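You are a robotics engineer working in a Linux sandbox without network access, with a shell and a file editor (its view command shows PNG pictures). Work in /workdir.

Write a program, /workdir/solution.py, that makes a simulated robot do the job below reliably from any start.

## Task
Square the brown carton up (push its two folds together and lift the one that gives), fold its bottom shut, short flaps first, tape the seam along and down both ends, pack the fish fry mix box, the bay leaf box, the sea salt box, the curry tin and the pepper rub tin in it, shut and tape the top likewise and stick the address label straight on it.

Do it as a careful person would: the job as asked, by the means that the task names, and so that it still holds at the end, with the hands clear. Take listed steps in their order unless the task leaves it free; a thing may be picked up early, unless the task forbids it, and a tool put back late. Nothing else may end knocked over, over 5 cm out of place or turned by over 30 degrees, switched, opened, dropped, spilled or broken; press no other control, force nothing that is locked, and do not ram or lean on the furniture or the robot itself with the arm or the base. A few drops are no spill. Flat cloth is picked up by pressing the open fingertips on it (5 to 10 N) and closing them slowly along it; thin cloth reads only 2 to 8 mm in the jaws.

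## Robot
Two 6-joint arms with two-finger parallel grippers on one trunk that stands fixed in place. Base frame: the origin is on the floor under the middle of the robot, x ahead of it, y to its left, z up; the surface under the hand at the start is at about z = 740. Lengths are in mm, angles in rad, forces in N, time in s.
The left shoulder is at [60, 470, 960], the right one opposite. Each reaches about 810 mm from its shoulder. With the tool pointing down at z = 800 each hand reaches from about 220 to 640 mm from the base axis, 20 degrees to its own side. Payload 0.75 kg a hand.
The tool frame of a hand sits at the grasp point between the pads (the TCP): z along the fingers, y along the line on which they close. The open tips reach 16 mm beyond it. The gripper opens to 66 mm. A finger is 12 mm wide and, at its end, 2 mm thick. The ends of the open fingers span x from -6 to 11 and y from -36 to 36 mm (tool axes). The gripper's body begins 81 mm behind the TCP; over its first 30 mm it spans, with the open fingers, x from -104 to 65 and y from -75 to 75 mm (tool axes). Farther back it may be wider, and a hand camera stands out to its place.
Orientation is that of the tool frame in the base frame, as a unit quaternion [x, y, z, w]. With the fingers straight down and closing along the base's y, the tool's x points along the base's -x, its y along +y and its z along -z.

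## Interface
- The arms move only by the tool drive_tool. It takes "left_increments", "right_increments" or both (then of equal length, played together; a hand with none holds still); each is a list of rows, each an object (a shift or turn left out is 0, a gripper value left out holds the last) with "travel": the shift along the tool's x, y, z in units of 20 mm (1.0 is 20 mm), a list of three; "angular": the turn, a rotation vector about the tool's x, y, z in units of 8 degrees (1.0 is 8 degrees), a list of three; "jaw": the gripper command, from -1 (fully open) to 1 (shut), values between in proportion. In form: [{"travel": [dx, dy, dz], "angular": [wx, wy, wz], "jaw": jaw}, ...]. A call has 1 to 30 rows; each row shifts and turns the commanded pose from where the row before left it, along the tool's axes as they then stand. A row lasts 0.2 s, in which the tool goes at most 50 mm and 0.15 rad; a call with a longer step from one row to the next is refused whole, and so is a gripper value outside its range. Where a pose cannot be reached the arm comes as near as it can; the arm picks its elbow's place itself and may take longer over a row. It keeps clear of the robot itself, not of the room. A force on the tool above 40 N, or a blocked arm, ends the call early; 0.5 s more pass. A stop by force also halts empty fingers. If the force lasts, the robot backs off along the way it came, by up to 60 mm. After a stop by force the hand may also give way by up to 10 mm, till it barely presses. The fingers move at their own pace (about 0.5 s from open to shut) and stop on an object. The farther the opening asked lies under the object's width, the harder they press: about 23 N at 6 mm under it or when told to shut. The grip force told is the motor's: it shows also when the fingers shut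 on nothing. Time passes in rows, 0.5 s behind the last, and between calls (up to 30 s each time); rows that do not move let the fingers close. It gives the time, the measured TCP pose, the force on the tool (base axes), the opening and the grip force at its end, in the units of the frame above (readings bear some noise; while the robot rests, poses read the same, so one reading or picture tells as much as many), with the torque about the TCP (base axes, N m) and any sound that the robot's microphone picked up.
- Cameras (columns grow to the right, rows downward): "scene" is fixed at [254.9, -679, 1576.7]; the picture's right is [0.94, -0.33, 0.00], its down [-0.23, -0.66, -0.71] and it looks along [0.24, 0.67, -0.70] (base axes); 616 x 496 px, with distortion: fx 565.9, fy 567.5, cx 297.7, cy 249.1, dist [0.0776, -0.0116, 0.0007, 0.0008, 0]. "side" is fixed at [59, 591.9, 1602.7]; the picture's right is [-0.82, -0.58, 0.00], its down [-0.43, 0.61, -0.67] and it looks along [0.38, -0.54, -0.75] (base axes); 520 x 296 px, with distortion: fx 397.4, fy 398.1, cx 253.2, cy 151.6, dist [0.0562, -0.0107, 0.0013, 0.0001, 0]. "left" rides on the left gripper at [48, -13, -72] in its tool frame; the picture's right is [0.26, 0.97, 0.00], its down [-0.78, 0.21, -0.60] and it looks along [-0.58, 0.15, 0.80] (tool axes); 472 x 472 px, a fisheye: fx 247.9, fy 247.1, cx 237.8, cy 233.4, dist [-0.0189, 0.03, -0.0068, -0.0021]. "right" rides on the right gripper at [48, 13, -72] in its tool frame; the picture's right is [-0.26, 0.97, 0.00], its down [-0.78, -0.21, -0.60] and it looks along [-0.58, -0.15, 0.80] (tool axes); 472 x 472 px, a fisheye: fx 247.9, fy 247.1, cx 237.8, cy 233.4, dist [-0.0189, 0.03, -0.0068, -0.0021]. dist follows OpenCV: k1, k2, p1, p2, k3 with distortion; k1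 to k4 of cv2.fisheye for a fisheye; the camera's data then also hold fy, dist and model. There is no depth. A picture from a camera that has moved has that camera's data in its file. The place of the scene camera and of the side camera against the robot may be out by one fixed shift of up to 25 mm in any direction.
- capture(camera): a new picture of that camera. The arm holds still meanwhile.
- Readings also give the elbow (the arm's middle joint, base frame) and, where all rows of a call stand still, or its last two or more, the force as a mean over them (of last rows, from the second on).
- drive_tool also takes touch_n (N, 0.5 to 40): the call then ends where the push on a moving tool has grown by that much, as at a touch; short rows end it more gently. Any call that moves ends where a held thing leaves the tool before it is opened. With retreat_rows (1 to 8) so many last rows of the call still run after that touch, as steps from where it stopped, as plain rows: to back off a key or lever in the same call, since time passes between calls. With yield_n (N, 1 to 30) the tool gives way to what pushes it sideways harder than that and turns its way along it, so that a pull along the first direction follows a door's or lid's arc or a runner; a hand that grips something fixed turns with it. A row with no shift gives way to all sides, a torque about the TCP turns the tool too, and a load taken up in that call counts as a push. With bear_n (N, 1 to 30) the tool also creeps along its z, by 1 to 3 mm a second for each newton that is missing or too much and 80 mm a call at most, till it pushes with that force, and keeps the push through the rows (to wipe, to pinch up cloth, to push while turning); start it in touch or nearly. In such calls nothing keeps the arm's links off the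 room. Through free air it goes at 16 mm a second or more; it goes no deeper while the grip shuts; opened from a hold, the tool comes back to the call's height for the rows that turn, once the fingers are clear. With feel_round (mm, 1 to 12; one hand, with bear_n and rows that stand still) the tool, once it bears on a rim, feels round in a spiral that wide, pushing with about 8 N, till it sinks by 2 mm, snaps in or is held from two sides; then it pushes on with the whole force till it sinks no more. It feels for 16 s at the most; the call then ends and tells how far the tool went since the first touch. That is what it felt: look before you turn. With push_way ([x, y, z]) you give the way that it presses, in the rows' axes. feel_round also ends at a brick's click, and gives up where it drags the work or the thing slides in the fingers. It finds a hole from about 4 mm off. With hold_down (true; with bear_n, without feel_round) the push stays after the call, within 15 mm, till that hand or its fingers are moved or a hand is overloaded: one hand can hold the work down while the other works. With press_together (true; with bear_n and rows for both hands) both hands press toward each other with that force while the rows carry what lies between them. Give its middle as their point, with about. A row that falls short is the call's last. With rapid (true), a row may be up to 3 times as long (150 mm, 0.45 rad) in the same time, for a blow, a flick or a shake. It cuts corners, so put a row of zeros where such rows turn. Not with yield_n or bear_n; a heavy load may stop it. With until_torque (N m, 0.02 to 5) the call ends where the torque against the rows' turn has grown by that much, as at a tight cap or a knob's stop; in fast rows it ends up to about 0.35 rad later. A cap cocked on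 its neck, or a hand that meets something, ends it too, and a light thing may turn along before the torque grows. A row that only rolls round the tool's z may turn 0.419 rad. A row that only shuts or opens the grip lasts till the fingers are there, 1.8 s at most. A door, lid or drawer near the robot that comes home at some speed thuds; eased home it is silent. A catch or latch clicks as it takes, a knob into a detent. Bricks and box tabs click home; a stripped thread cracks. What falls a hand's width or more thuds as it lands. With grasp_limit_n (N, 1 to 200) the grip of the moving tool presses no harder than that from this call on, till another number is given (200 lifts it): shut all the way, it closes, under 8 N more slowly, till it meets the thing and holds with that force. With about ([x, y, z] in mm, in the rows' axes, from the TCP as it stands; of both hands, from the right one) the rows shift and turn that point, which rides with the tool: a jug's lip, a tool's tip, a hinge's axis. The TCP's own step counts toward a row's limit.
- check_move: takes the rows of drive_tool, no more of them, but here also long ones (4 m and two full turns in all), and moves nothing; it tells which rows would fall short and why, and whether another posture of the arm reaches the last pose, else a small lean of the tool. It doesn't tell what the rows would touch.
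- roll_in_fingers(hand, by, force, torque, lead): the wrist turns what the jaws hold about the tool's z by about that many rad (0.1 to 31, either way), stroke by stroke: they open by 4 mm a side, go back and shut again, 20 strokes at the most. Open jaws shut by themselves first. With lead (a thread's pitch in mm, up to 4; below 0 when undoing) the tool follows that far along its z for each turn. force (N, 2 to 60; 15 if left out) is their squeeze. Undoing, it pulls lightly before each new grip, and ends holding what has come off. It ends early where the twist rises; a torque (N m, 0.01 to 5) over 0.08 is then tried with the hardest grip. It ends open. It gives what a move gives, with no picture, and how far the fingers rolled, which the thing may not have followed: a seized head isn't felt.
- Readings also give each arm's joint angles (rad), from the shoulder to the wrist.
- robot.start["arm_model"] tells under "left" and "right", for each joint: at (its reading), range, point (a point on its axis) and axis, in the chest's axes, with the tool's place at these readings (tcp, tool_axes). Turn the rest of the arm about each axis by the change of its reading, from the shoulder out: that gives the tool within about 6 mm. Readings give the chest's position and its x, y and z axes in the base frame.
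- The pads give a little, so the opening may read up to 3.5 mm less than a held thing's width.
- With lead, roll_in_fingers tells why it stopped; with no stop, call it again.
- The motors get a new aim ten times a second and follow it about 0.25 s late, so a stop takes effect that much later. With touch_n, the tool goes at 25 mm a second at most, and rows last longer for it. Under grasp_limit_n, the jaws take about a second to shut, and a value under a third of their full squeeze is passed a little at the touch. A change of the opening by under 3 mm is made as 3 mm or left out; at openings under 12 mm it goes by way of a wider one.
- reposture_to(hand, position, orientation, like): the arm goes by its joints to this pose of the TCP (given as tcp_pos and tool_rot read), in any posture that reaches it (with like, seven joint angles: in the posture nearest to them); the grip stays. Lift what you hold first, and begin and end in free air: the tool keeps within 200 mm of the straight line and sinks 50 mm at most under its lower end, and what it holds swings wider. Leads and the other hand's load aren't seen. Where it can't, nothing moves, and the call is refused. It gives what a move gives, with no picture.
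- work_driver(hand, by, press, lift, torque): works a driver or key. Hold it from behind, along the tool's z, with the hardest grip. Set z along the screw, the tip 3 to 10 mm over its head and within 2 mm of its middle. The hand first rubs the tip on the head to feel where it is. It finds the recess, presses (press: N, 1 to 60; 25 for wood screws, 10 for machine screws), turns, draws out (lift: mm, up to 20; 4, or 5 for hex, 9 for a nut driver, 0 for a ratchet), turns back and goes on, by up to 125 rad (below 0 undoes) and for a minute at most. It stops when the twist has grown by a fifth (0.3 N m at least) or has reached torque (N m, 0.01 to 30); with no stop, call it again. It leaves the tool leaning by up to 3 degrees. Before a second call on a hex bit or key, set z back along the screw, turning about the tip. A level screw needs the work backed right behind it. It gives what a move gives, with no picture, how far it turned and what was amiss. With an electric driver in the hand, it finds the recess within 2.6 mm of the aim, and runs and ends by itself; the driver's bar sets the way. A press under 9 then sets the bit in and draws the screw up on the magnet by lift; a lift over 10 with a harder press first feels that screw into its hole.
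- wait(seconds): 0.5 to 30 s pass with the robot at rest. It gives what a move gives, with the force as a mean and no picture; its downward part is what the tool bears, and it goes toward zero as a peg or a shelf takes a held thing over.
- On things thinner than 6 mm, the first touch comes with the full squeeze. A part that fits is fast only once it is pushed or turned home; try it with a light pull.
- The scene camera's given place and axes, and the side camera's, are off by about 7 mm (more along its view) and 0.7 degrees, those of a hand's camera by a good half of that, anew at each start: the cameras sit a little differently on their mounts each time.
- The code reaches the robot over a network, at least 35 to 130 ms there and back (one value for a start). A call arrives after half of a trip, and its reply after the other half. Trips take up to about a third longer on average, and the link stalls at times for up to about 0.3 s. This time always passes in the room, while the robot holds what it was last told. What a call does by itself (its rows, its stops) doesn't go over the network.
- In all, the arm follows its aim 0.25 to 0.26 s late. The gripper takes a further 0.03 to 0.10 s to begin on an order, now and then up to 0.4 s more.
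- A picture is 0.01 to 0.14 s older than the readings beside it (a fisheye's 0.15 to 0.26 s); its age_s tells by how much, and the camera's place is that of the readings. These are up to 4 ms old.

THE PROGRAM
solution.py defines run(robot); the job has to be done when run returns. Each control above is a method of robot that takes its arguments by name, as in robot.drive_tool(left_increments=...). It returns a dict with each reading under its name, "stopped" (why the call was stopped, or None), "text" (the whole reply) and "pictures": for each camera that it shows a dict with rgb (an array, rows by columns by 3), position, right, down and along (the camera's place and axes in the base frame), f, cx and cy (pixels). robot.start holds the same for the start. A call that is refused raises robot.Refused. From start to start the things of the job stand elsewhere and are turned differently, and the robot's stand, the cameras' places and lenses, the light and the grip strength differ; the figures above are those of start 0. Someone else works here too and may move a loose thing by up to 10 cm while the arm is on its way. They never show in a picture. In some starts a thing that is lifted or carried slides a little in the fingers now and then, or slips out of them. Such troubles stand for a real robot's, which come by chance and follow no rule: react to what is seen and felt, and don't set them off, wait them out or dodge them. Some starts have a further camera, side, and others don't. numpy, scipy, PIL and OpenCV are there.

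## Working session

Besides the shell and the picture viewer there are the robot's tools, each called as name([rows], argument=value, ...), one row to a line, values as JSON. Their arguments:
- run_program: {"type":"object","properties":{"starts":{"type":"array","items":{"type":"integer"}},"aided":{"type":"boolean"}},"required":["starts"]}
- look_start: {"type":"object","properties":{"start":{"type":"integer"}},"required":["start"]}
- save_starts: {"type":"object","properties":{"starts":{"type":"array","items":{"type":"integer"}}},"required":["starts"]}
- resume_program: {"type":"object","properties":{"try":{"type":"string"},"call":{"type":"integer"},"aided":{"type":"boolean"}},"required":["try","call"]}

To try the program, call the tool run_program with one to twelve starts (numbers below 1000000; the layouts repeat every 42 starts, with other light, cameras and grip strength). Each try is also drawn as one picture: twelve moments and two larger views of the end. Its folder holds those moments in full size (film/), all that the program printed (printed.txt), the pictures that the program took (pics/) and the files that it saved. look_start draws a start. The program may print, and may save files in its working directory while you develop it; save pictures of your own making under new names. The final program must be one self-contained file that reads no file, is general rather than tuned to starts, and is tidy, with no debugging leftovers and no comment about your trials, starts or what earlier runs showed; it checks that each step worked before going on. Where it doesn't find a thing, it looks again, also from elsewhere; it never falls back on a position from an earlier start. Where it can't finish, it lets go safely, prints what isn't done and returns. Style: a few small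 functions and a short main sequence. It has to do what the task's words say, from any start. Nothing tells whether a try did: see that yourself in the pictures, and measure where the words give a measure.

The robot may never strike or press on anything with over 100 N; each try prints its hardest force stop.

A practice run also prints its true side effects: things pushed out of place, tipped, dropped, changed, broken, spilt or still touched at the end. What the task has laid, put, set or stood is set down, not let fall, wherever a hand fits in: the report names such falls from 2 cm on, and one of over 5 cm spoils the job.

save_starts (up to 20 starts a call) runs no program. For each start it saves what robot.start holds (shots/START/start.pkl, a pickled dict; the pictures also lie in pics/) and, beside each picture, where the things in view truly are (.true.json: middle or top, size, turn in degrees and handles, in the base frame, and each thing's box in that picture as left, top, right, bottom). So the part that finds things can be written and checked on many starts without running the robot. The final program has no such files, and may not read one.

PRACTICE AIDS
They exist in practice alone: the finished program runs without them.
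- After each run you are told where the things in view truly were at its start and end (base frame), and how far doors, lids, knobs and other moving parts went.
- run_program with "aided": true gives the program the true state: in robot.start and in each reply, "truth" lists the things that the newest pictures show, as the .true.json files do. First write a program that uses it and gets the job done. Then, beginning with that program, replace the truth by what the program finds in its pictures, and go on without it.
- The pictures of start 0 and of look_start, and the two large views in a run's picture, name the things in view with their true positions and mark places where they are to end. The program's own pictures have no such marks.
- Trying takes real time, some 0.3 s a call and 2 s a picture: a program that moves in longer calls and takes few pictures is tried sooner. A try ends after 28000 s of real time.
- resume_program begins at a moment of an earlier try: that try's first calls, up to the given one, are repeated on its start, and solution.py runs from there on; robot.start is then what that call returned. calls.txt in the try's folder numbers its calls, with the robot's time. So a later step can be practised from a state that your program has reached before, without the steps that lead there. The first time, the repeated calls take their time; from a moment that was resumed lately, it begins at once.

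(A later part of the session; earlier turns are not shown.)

```bash
cd /workdir; ls src exp tools; wc -l src/*.py
```

```text
exp:
fing.py
fl1.py
fl10.py
fl11.py
fl2.py
fl3.py
fl4.py
fl5.py
fl6.py
fl7.py
fl8.py
fl9.py
gr1.py
gr2.py
gt.py
gun1.py
gun2.py
gun3.py
gun4.py
gun5.py
keep.py
sq1.py
sq10.py
sq11.py
sq12.py
sq13.py
sq14.py
sq15.py
sq16.py
sq17.py
sq18.py
sq19.py
sq2.py
sq20.py
sq21.py
sq3.py
sq4.py
sq5.py
sq6.py
sq7.py
sq8.py
sq9.py
t1.py
t2.py
t3.py
t4.py
t5.py
touch.py
tp1.py
tp2.py
tp3.py
tp4.py
tp5.py
tp6.py
tp7.py
tp8.py
tp9.py
tph.py
w1.py
w2.py
w3.py
w4.py
x0.py

src:
00_geometry.py
10_arm.py
20_vision.py
30_calibrate.py
40_square.py
45_flaps.py
50_gun.py
dev.py

tools:
build.py
cam.py
clear.py
crop.py
flip.py
gs2.py
gunsearch.py
idan.py
idfit.py
idmodel.py
kin.py
last.sh
lib.py
mont.py
pics.sh
tab.py
tops.py
   88 src/00_geometry.py
  193 src/10_arm.py
   65 src/20_vision.py
  133 src/30_calibrate.py
   37 src/40_square.py
   85 src/45_flaps.py
   96 src/50_gun.py
   80 src/dev.py
  777 total
```

```bash
cd /workdir; cat src/00_geometry.py src/10_arm.py
```

```text
"""Set up, pack, tape and label a carton with two arms."""
import re

import cv2
import numpy as np
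from scipy.ndimage import map_coordinates
from scipy.optimize import least_squares
from scipy.spatial.transform import Rotation

X, Y, Z = np.eye(3)
DEG = np.pi / 180
TABLE = 740.0


class Failed(Exception):
    """A step did not work and cannot be put right."""


# ---------------------------------------------------------------- geometry

def unit(v):
    return np.asarray(v, float) / np.linalg.norm(v)


def rot(vector):
    return cv2.Rodrigues(np.array(vector, float))[0]


def rotvec(R):
    return Rotation.from_matrix(R[:3, :3]).as_rotvec()


def pose(p=(0, 0, 0), R=np.eye(3)):
    T = np.eye(4)
    T[:3, :3], T[:3, 3] = R, p
    return T


def shift(x=0.0, y=0.0, z=0.0):
    return pose((x, y, z))


def turn(axis, angle, about=(0, 0, 0)):
    R = rot(np.asarray(axis, float) * angle)
    return pose(about - R @ about, R)


def inv(T):
    return pose(-T[:3, :3].T @ T[:3, 3], T[:3, :3].T)


def apply(T, points):
    return np.asarray(points, float) @ T[:3, :3].T + T[:3, 3]


def placed(x, y, yaw, z=TABLE):
    return pose((x, y, z), rot(Z * yaw))


def yaw_of(T):
    return np.arctan2(T[1, 0], T[0, 0])


def wrap(angle, period=2 * np.pi):
    return (angle + period / 2) % period - period / 2


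def tool(p, along, closing, point=(0, 0, 0)):
    """Tool pose with the fingers `along`, closing along `closing` and the tool's `point` at p."""
    z = unit(along)
    y = unit(closing - z * (z @ closing))
    R = np.column_stack([np.cross(y, z), y, z])
    return pose(p - R @ point, R)


def between(A, B, t):
    R = A[:3, :3] @ rot(rotvec(inv(A) @ B) * t)
    return pose(A[:3, 3] + t * (B - A)[:3, 3], R)


def gap(A, B):
    """Distance and angle between two poses."""
    return np.linalg.norm((A - B)[:3, 3]), np.linalg.norm(rotvec(inv(A) @ B))


def skew(v):
    return np.array([[0, -v[2], v[1]], [v[2], 0, -v[0]], [-v[1], v[0], 0]])


# ---------------------------------------------------------------- arms

LOW = np.array([-3.054, -1.815, 0.035, -3.054, -1.833, -3.054])
HIGH = np.array([3.054, 1.222, 3.107, 3.054, 2.199, 3.054])
UPPER_ARM, ELBOW_SET, FOREARM, HAND = np.hypot(60, 300), np.arctan2(60, 300), 300.0, 199.7
REST = np.array([0.6, 0.4, 1.6, 0.0, 1.2, 0.0])
STIFFNESS = np.array([72, 130, 200, 41, 60, 20]) * 1000.0
# Spread of the calibration terms: joint zeros, joint scales, droop, base shift and tilt, camera shift and tilt.
SPREAD = np.r_[np.array([0.6, 0.6, 0.6, 2, 2, 2]) * DEG, [0.5 * DEG] * 6, [0.2 * DEG] * 4,
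               [3.0] * 3, [0.3 * DEG] * 3, 2.5, 2.5, 6.0, [0.4 * DEG] * 3]


class Arm:
    """One arm: kinematics, its calibration and the pose that it was last told."""

    def __init__(self, name, side, reply):
        self.name, self.side = name, side
        self.shoulder = np.array([60.0, 470.0 * side, 960.0])
        self.terms = np.zeros(len(SPREAD))
        self.update(reply)
        self.aim = self.read

    def update(self, reply):
        def value(key):
            return np.array(reply[f"{self.name}_{key}"], float)
        self.read = pose(value("tcp_pos"), Rotation.from_quat(value("tool_rot")).as_matrix())
        self.q = np.delete(value("joint angles"), 2)
        self.force, self.opening = value("contact_force"), float(value("opening"))

    def chain(self, q):
        """Tool pose, and a point and the axis of each joint."""
        R, points, axes = np.eye(3), [self.shoulder], []
        links = ((0, 0, 0), (60, 0, 300), (0, 0, FOREARM), (0, 0, 0), (0, 0, 0), (0, 0, HAND))
        roll = -self.side * Z
        for angle, axis, link in zip(q, (roll, Y, Y, roll, Y, roll), links):
            axes.append(R @ axis)
            R = R @ rot(axis * angle)
            points.append(points[-1] + R @ link)
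        return pose(points[-1], R), np.array(points[:-1]), np.array(axes)

    def solve(self, T, flipped=False):
        """Joint angles for a tool pose, or None beyond the arm's reach."""
        w = T[:3, 3] - HAND * T[:3, 2] - self.shoulder
        c = (w @ w - UPPER_ARM ** 2 - FOREARM ** 2) / (2 * UPPER_ARM * FOREARM)
        if abs(c) > 1:
            return None
        yaw, bend, s = np.arctan2(w[1], w[0]), np.arccos(c), -1 if flipped else 1
        lean = np.arctan2(np.hypot(w[0], w[1]), w[2]) - np.arctan2(FOREARM * np.sin(bend), UPPER_ARM + FOREARM * c)
        M = (rot(Z * yaw) @ rot(Y * (lean + bend))).T @ T[:3, :3]
        return np.array([-self.side * yaw, lean - ELBOW_SET, bend + ELBOW_SET,
                         -self.side * np.arctan2(s * M[1, 2], s * M[0, 2]), s * np.arccos(np.clip(M[2, 2], -1, 1)),
                         -self.side * np.arctan2(s * M[2, 1], -s * M[2, 0])])

    def slack(self, T):
        """How far (rad) a pose stays from joint limits, full stretch and a straight wrist."""
        q = self.solve(T)
        if q is None:
            return -1.0
        return min((q - LOW).min(), (HIGH - q).min(), q[2] - 0.4, q[4] - 0.2)

    def basis(self, q):
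        """Effect of each calibration term on the tool (shift at the TCP, turn), without the camera's terms."""
        T, points, axes = self.chain(q)
        J = np.vstack([np.cross(axes, T[:3, 3] - points).T, axes.T])
        masses = ((0.8, 0.3 * points[1] + 0.7 * points[2], 2), (0.75, (points[2] + points[3]) / 2, 4),
                  (0.85, apply(T, (-8, 0, -115)), 6))
        load = np.array([sum(np.cross(p - points[j], -0.00981 * m * Z) @ axes[j] for m, p, n in masses if j < n)
                         for j in range(6)])
        base = np.block([[np.eye(3), -skew(T[:3, 3] - self.shoulder)], [np.zeros((3, 3)), np.eye(3)]])
        return np.hstack([J, J * (q - REST), (J * load)[:, 1:5], base])

    def corrected(self, read, q):
        """True tool pose for a pose that the motors read."""
        error = self.basis(q) @ self.terms[:-6]
        return pose(read[:3, 3] + error[:3], rot(error[3:]) @ read[:3, :3])

    def as_read(self, T):
        """Pose that the motors read when the tool truly is at T."""
        read = T
        for _ in range(2):
            q = self.solve(read)
            if q is None:
                raise Failed(f"the {self.name} arm cannot reach {np.round(T[:3, 3])}")
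            error = self.basis(q) @ self.terms[:-6]
            read = pose(T[:3, 3] - error[:3], rot(-error[3:]) @ T[:3, :3])
        return read

    def pressing(self, T, force, at=None):
        """Goal at which the soft joints make the tool, held back at T, push with `force` (at a point, or its TCP)."""
        q = self.solve(T)
        if q is None:
            return T
        _, points, axes = self.chain(q)
        bend = np.cross(axes, (T[:3, 3] if at is None else at) - points) @ force / STIFFNESS
        return pose(T[:3, 3] + bend @ np.cross(axes, T[:3, 3] - points), rot(bend @ axes) @ T[:3, :3])

    @property
    def pose(self):
        return self.corrected(self.read, self.q)

    @property
    def goal(self):
        """True pose that belongs to the commanded one."""
        return self.corrected(self.aim, self.q)


def jaw_for(opening):
    return float(np.clip(1 - opening / 33.0, -1, 1))


class Rig:
    """The robot: moves in true poses of the base frame, and takes pictures."""

    def __init__(self, robot):
        self.robot, self.reply, self.sounds = robot, robot.start, []
        self.left, self.right = Arm("left", 1, robot.start), Arm("right", -1, robot.start)
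        self.arms = (self.left, self.right)
        self.fixed = {name: np.eye(4) for name in ("scene", "side") if name in robot.start["pictures"]}

    def note(self, reply):
        self.reply = reply
        self.sounds += re.findall("[a-z]+", str(reply.get("heard") or ""))
        for arm in self.arms:
            arm.update(reply)
        return reply["stopped"]

    def play(self, aims, openings=None, **options):
        """Send one commanded pose per row for each arm in `aims`. Returns why it stopped, if it did."""
        for first in range(0, len(next(iter(aims.values()))), 30):
            rows = {}
            for arm, path in aims.items():
                rows[arm.name + "_increments"] = part = []
                for T in path[first:first + 30]:
                    step, arm.aim = inv(arm.aim) @ T, T
                    part.append({"travel": list(step[:3, 3] / 20), "angular": list(rotvec(step) / (8 * DEG))})
                if openings and arm in openings:
                    part[0]["jaw"] = jaw_for(openings[arm])
            stopped = self.note(self.robot.drive_tool(**rows, **options))
            if "out of reach" in self.reply["text"]:
                stopped = stopped or "out of reach"
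            if stopped:
                for arm in aims if stopped == "out of reach" else self.arms:
                    arm.aim = arm.read
                return stopped
        return None

    def move(self, ways, speed=150, openings=None, **options):
        """Go straight through the waypoints of each arm (equally many), at `speed` mm/s at most."""
        ways = {arm: [arm.aim] + [arm.as_read(T) for T in (way if isinstance(way, list) else [way])]
                for arm, way in ways.items()}
        aims = {arm: [] for arm in ways}
        for k in range(1, len(next(iter(ways.values())))):
            gaps = np.max([gap(way[k - 1], way[k]) for way in ways.values()], axis=0)
            count = int(np.ceil(max(gaps[0] / (0.2 * speed), gaps[1] / min(0.14, speed / 900), 1e-3)))
            for arm, way in ways.items():
                aims[arm] += [between(way[k - 1], way[k], (i + 1) / count) for i in range(count)]
        return self.play(aims, openings, **options)

    def swing(self, goals, openings=None):
        """Go to a pose of each arm evenly by its joints."""
        ends = {arm: (arm.solve(arm.aim), arm.solve(arm.as_read(T))) for arm, T in goals.items()}
        count = 2
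        while True:
            aims = {arm: [arm.chain(a + (b - a) * t)[0] for t in np.linspace(0, 1, count + 1)]
                    for arm, (a, b) in ends.items()}
            worst = np.max([gap(A, B) for path in aims.values() for A, B in zip(path, path[1:])], axis=0)
            need = max(worst[0] / 42, worst[1] / 0.14)
            if need <= 1:
                return self.play({arm: path[1:] for arm, path in aims.items()}, openings)
            count = int(count * need) + 1

    def settle(self, goals, within=1.2):
        """Take out what friction and droop leave between the tools and their goals."""
        for _ in range(4):
            aims = {}
            for arm, T in goals.items():
                off, angle = gap(arm.pose, T)
                if off > within or angle > 0.8 * DEG:
                    step = inv(arm.pose) @ T
                    aims[arm] = [arm.aim @ between(np.eye(4), step, min(0.9, 30 / off, 0.12 / angle))]
            if not aims or self.play(aims):
                return

    def grip(self, openings, **options):
        return self.play({arm: [arm.aim] * 3 for arm in openings}, openings, **options)

    def look(self, camera):
        """A new picture of a fixed camera (by name) or of an arm's camera."""
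        name = camera if isinstance(camera, str) else camera.name
        view = View(self.robot.capture(camera=name)["pictures"][name])
        return view.moved(self.fixed[name] @ view.T) if name in self.fixed else view.on(camera)
```

```bash
cd /workdir; cat src/20_vision.py src/30_calibrate.py src/40_square.py src/45_flaps.py
```

```text
# ---------------------------------------------------------------- pictures

class View:
    """A picture with its camera."""

    def __init__(self, picture):
        self.rgb = np.asarray(picture["rgb"])
        axes = np.column_stack([picture[key] for key in ("right", "down", "along")])
        self.T = pose(picture["position"], Rotation.from_matrix(axes).as_matrix())
        self.focal = np.array([picture["f"], picture.get("fy", picture["f"])], float)
        self.centre = np.array([picture["cx"], picture["cy"]], float)
        self.dist = np.array(picture.get("dist", np.zeros(5)), float)
        self.fisheye = picture.get("model") == "fisheye"

    def moved(self, T):
        view = object.__new__(View)
        view.__dict__.update(self.__dict__, T=T)
        return view

    def on(self, arm):
        """The same picture with its camera where the arm's calibration puts it."""
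        self.given, self.read, self.q, self.opening = self.T, arm.read, arm.q, arm.opening
        return self.recalibrated(arm)

    def recalibrated(self, arm):
        self.tool = arm.corrected(self.read, self.q)
        return self.moved(self.tool @ inv(self.read) @ self.given @ pose(arm.terms[-6:-3], rot(arm.terms[-3:])))

    def project(self, points):
        x, y, z = np.moveaxis((np.asarray(points, float) - self.T[:3, 3]) @ self.T[:3, :3], -1, 0)
        k = self.dist
        if self.fisheye:
            r = np.hypot(x, y) + 1e-9
            t = np.arctan2(r, z)
            scale = np.minimum(t, 1.5) * np.polyval([*k[3::-1], 1], np.minimum(t, 1.2) ** 2) / r
            u, v = x * scale, y * scale
        else:
            x, y = np.clip(x / np.maximum(z, 1), -2, 2), np.clip(y / np.maximum(z, 1), -2, 2)
            r2 = np.minimum(x * x + y * y, 1.5)
            scale = np.polyval([k[4], k[1], k[0], 1], r2)
            u = x * scale + 2 * k[2] * x * y + k[3] * (r2 + 2 * x * x)
            v = y * scale + 2 * k[3] * x * y + k[2] * (r2 + 2 * y * y)
        return np.stack([u, v], -1) * self.focal + self.centre

    def inside(self, pixels, margin=3):
        ok = ((pixels >= margin) & (pixels < np.array(self.rgb.shape[1::-1]) - margin)).all(-1)
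        return ok & (np.linalg.norm(pixels - self.centre, axis=-1) < 252) if self.fisheye else ok

    def rays(self, pixels):
        K = np.array([[self.focal[0], 0, self.centre[0]], [0, self.focal[1], self.centre[1]], [0, 0, 1]])
        undistort = cv2.fisheye.undistortPoints if self.fisheye else cv2.undistortPoints
        flat = undistort(np.array(pixels, float).reshape(-1, 1, 2), K, self.dist).reshape(-1, 2)
        return np.c_[flat, np.ones(len(flat))] @ self.T[:3, :3].T

    def on_level(self, pixels, z):
        rays = self.rays(pixels)
        return self.T[:3, 3] + rays * ((z - self.T[2, 3]) / rays[:, 2:])

    def sample(self, image, pixels):
        """Values of an image of this view's size at pixels given in an array of two or three dimensions."""
        grid = np.asarray(pixels, np.float32).reshape(len(pixels), -1, 2)
        values = cv2.remap(image, grid[..., 0], grid[..., 1], cv2.INTER_LINEAR)
        return values.reshape(pixels.shape[:-1] + image.shape[2:])


# ---------------------------------------------------------------- the flat carton and self-calibration

def flat_edges():
    """Points on the flat carton's top face: place, inward direction, and kind (0 rim, 1 slot, 2 crease)."""
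    lines = []
    for s in (1, -1):
        lines += [((-110, s * 131.5, 6.9), (42, s * 131.5, 12.7), -s * Y, 0),
                  ((58, s * 135.5, 13.5), (282, s * 135.5, 13), -s * Y, 0),
                  ((287, s * 55, 12.5), (287, s * 130, 12.5), -X, 0),
                  ((-117, s * 55, 6.5), (-117, s * 125, 6.5), X, 0),
                  ((50, s * 55, 13), (50, s * 125, 13), X, 1),
                  ((-110, s * 46.5, 6.9), (42, s * 46.5, 12.7), Y, 2),
                  ((58, s * 50.5, 13.5), (282, s * 50.5, 13), Y, 2)]
    points = np.vstack([np.linspace(a, b, 14) for a, b, _, _ in lines])
    return points, np.repeat([line[2] for line in lines], 14, 0), np.repeat([line[3] for line in lines], 14)


def profiles(view, image, points, inward, along, reach):
    """An image sampled across edges: the profiles, their offsets, and the pixels with their normals."""
    pixels = view.project(points)
    tangent = view.project(points + along) - pixels
    tangent /= np.linalg.norm(tangent, axis=1, keepdims=True) + 1e-9
    normal = tangent[:, ::-1] * [-1, 1]
    normal *= np.where((normal * (view.project(points + inward) - pixels)).sum(1) < 0, -1, 1)[:, None]
    offsets = np.arange(-reach - 2, reach + 2.01, 0.25)
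    across = pixels[:, None] + offsets[:, None] * normal[:, None]
    values = np.mean([view.sample(image, across + d * tangent[:, None]) for d in range(-2, 3)], axis=0)
    return values, offsets[8:-8], pixels, normal


def gripper_mask(view):
    """Where a picture is dull and grey, as the robot is."""
    rgb = cv2.GaussianBlur(view.rgb, (0, 0), 1).astype(np.float32)
    dull = (rgb[..., 0] - rgb[..., 2] < 12) & (rgb[..., 1] < 150)
    return cv2.dilate(cv2.morphologyEx(dull.astype(np.uint8), cv2.MORPH_OPEN, np.ones((7, 7))), np.ones((9, 9)))


def sight_flat(view, flat, reach):
    """Camera pose relative to the flat carton, with the information matrix of (shift, turn), or None."""
    grey = cv2.GaussianBlur(view.rgb[..., :2].mean(-1).astype(np.float32), (0, 0), 0.7)
    hidden, (points, inward, kind) = gripper_mask(view), flat_edges()
    start, x = inv(flat) @ view.T, np.zeros(6)

    def camera(x):
        return view.moved(pose(start[:3, 3] + x[:3], rot(x[3:]) @ start[:3, :3]))

    card = np.median(view.sample(grey, camera(x).project(points + 25 * inward)))
    for reach in [r for r in (26, 22, 18, 12, 8, 4, 2.5, 2.5) if r <= reach]:
        values, offsets, pixels, normal = profiles(camera(x), grey, points, inward, np.cross(inward, Z), reach)
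        step = (values[:, 12:-4] - values[:, 4:-12]) * ((values[:, 16:] > 0.75 * card) | (reach <= 4))
        line = (values[:, :-16] + values[:, 16:]) / 2 - values[:, 8:-8]
        score = np.where((kind == 0)[:, None], step, line)
        found = pixels + offsets[score.argmax(1), None] * normal
        ok = (score.max(1) > np.where(kind == 2, 3, 18)) & view.inside(found) & ((kind == 0) | (reach <= 4))
        ok &= view.sample(hidden, found) == 0
        if ok.sum() < 20:
            return None
        fit = least_squares(
            lambda x: np.r_[((camera(x).project(points[ok]) - found[ok]) * normal[ok]).sum(1), x[:3] / 30, x[3:] / 0.1],
            x, loss="cauchy", f_scale=max(0.4, reach / 6), x_scale=[1, 1, 1, 0.003, 0.003, 0.003])
        x = fit.x
    if (abs(fit.fun) < 0.7).sum() < max(70, 0.7 * ok.sum()):
        return None
    return camera(x).T, fit.jac.T @ fit.jac


def solve_calibration(rig, sights, flat):
    """Fit both arms' terms and the flat carton's place to the sights. Returns the place and each sight's misfit."""
    n = len(SPREAD)
    floor = np.diag([0.7] * 3 + [0.1 * DEG] * 3) ** 2
    for _ in range(4):
        H = np.diag(np.r_[SPREAD, SPREAD, 100, 100, 1] ** -2.0)
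        g = -H @ np.r_[rig.left.terms, rig.right.terms, 0, 0, 0]
        misfits = []
        for arm, view, relative, information in sights:
            believed, seen = view.recalibrated(arm).T, flat @ relative
            error = np.r_[(seen - believed)[:3, 3], rotvec(seen @ inv(believed))]
            lever = np.block([[np.eye(3), -skew((believed - view.tool)[:3, 3])], [np.zeros((3, 3)), np.eye(3)]])
            A = np.zeros((6, 2 * n + 3))
            first = rig.arms.index(arm) * n
            A[:, first:first + n] = np.hstack([lever @ arm.basis(view.q), np.kron(np.eye(2), believed[:3, :3])])
            A[:2, -3:-1], A[:, -1] = -np.eye(2), -np.r_[np.cross(Z, (seen - flat)[:3, 3]), Z]
            B = np.kron(np.eye(2), flat[:3, :3])
            W = np.linalg.inv(B @ np.linalg.inv(information) @ B.T * 0.5 + floor)
            misfits.append(np.sqrt(error @ W @ error / 6))
            H, g = H + A.T @ W @ A, g + A.T @ W @ error
        step = np.linalg.solve(H, g)
        rig.left.terms, rig.right.terms = rig.left.terms + step[:n], rig.right.terms + step[n:2 * n]
        flat = placed(*(flat[:2, 3] + step[-3:-1]), yaw_of(flat) + step[-1])
    return flat, np.array(misfits)


def gaze(eye, target, roll):
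    """Tool pose that aims the hand's camera from about `eye` at `target`; at roll 0 the camera is uppermost."""
    along = unit(np.subtract(target, eye))
    return tool(eye, along, np.cross(along, Z)) @ turn(Z, roll) @ turn(Y, 0.5) @ shift(-48, 0, 72)


def calibration_poses(arm, target):
    """Varied poses, high over the table, from which the hand's camera sees the whole flat carton."""
    poses = []
    for x, y, z, roll in ((380, 200, 1130, 0), (330, 330, 1030, -50), (470, 260, 1050, -80), (430, 150, 1150, -130),
                          (300, 220, 1060, 40), (400, 310, 1000, 80), (470, 210, 1100, 120), (340, 150, 1130, 150),
                          (420, 250, 1020, 20), (300, 290, 1120, -20)):
        eye = np.array([x, arm.side * y + 0.5 * target[1], z])
        poses.append(gaze(eye, target, arm.side * roll * DEG))
    return poses


def calibrate(rig, flat):
    """Find the arms' and cameras' errors from views of the flat carton. Returns the carton's place."""
    sights = []
    middle = apply(flat, (85, 0, 0))
    for k, poses in enumerate(zip(*[calibration_poses(arm, middle) for arm in rig.arms])):
        goals = {arm: T for arm, T in zip(rig.arms, poses) if arm.slack(T) > 0.1}
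        if goals:
            rig.swing(goals)
            rig.note(rig.robot.wait(seconds=0.5))
        for arm in goals:
            view = rig.look(arm)
            sight = sight_flat(view, flat, 26 if k < 3 else 12)
            if sight:
                sights.append((arm, view, *sight))
                flat, misfits = solve_calibration(rig, sights, flat)
    print("misfits", np.round(misfits, 1))
    for name in rig.fixed:
        view = rig.look(name)
        sight = sight_flat(view, flat, 22)
        if sight:
            rig.fixed[name] = flat @ sight[0] @ inv(view.T)
    return flat



# ---------------------------------------------------------------- squaring the carton up

LONG, SHORT = 240.0, 170.0
SQUEEZE, WALL_YIELD = 16.0, 220.0


def diagonal(opening):
    """Distance between the two folds when the walls stand open by this angle."""
    return np.hypot(LONG + SHORT * np.cos(opening), SHORT * np.sin(opening))


def fold_tip(arm):
    """Edge of the outer fingertip, which pushes on a fold."""
    return np.array([4.0, 33.0 * arm.side, 16.0])


def at_fold(frame, arm, a, z, lean):
    """Open hand, leaning outward, with its outer fingertip at (a, 0, z) of a frame."""
    s, c = arm.side * np.sin(lean), np.cos(lean)
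    return frame @ tool(np.array([a, 0, z]), (s, 0, -c), -np.array([c, 0, s]), fold_tip(arm))


def between_folds(rig, frame, opening, leans, raised=0.0, force=None):
    """Goals that hold the carton open by its folds, which lie on the frame's x axis."""
    span = diagonal(opening)
    if force is None:
        force = min(SQUEEZE, WALL_YIELD * span / (LONG * SHORT * np.sin(opening)))
    return {arm: arm.pressing(at_fold(frame, arm, -arm.side * (span / 2 + 1), 0, lean * DEG)
                              @ turn(Y, -raised * DEG, fold_tip(arm) + 7 * X), frame[:3, 0] * arm.side * force)
            for arm, lean in zip(rig.arms, leans)}


def fold_span(rig):
    left, right = (apply(arm.pose, fold_tip(arm)) for arm in rig.arms)
    return np.linalg.norm(left - right)


# ---------------------------------------------------------------- flaps
# Box frame: origin in the middle between the walls, x along the seam toward the left hand, z up.

def heading(azimuth):
    return np.array([np.cos(azimuth), np.sin(azimuth), 0.0])


def fingertips(p, outward, elevation, normal):
    """Hand, camera up, that comes from `outward` at an elevation and touches a face of that normal at p."""
    T = tool(p, -outward * np.cos(elevation) - Z * np.sin(elevation), np.cross(Z, outward))
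    return T @ shift(-np.clip(4 - 40 * (T[:3, 0] @ normal), -3, 11), 0, -16)


def on_flap(hinge, out, angle, radius):
    """Point on a flap's outer face, and its normal, when it is folded in by `angle`."""
    normal = out * np.cos(angle) + Z * np.sin(angle)
    return hinge + radius * (Z * np.cos(angle) - out * np.sin(angle)) + 2 * normal, normal


def on_short_flap(box, arm, angle):
    out = arm.side * X
    p, normal = on_flap(122 * out + 46.5 * Z, out, angle, 58)
    return box @ fingertips(p, out, np.interp(angle, [0, 2.4], [40, 72]) * DEG, normal)


def on_long_flap(box, arm, angle):
    out = -arm.side * Y
    p, normal = on_flap(87 * out + 50.5 * Z, out, angle, 68)
    return box @ fingertips(p, arm.side * heading(np.interp(angle, [0, 1], [-10, 5]) * DEG), 30 * DEG, normal)


def on_end_walls(rig, box, height, room=0.0, force=0.0):
    """Goals for shut fingertips on the two end walls."""
    goals = {}
    for arm in rig.arms:
        normal = arm.side * box[:3, 0]
        outward = unit(normal + 2 * arm.side * Y)
        T = fingertips(apply(box, (arm.side * (124 + room), 0, height)), outward, 25 * DEG, normal)
        goals[arm] = arm.pressing(T, -force * normal)
    return goals


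def path(goals):
    """From a list of goals for each arm to a list for each arm."""
    return {arm: [goal[arm] for goal in goals] for arm in goals[0]}


def astride(box, arm, x, y, z, roll, opening, down=0.0):
    """Open hand at its end of the box: one fingertip at (x, y, z) on the short flap, the other outside a long flap."""
    out, slope = arm.side * X, 24 * DEG
    T = tool(np.array([arm.side * x, -arm.side * y, z]), -out * np.cos(slope) - Z * np.sin(slope), np.cross(Z, out))
    return arm.pressing(box @ T @ turn(Z, roll * DEG) @ shift(-4, -1 - opening / 2, -16), -down * Z)


def on_roof(box, arm, x, angle, force):
    """Open hand whose one fingertip pushes its long flap; when that is shut, the other rests on the second flap."""
    p, normal = on_flap(-87 * arm.side * Y + 50.5 * Z, -arm.side * Y, angle * DEG, np.interp(angle, [45, 90], [66, 54]))
    T = tool(p + x * X, -arm.side * X - 1.3 * Z, -arm.side * Y, (11, 33, 16))
    return arm.pressing(box @ T, -force * box[:3, :3] @ normal)


def beside_seam(box, arm, force):
    """Shut left hand that holds the box down by its far flap, out of the tape gun's way."""
    T = tool(np.array([30, -68, 52.5]), (-1, 1, -1.5), -X - Y, (11, 0, 16))
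    return arm.pressing(box @ T, -force * Z)


def on_short(box, arm, x, y, z, down=0.0):
    return arm.pressing(box @ fingertips(np.array([arm.side * x, -arm.side * y, z]), arm.side * X, 35 * DEG, Z), -down * Z)


CORNER = np.array([124.0, -89.0, 0.0])


def on_corners(rig, box, height, room=0.0, force=0.0, slope=20 * DEG):
    """Goals for the open hands astride two opposite upright edges of the box."""
    goals = {}
    for arm in rig.arms:
        out = arm.side * unit(X - Y)
        T = tool(arm.side * CORNER + (room - 33) * out + height * Z, -out * np.cos(slope) - Z * np.sin(slope),
                 np.cross(Z, out), (0, 0, 16))
        goals[arm] = arm.pressing(box @ T, -force * box[:3, :3] @ out)
    return goals
```

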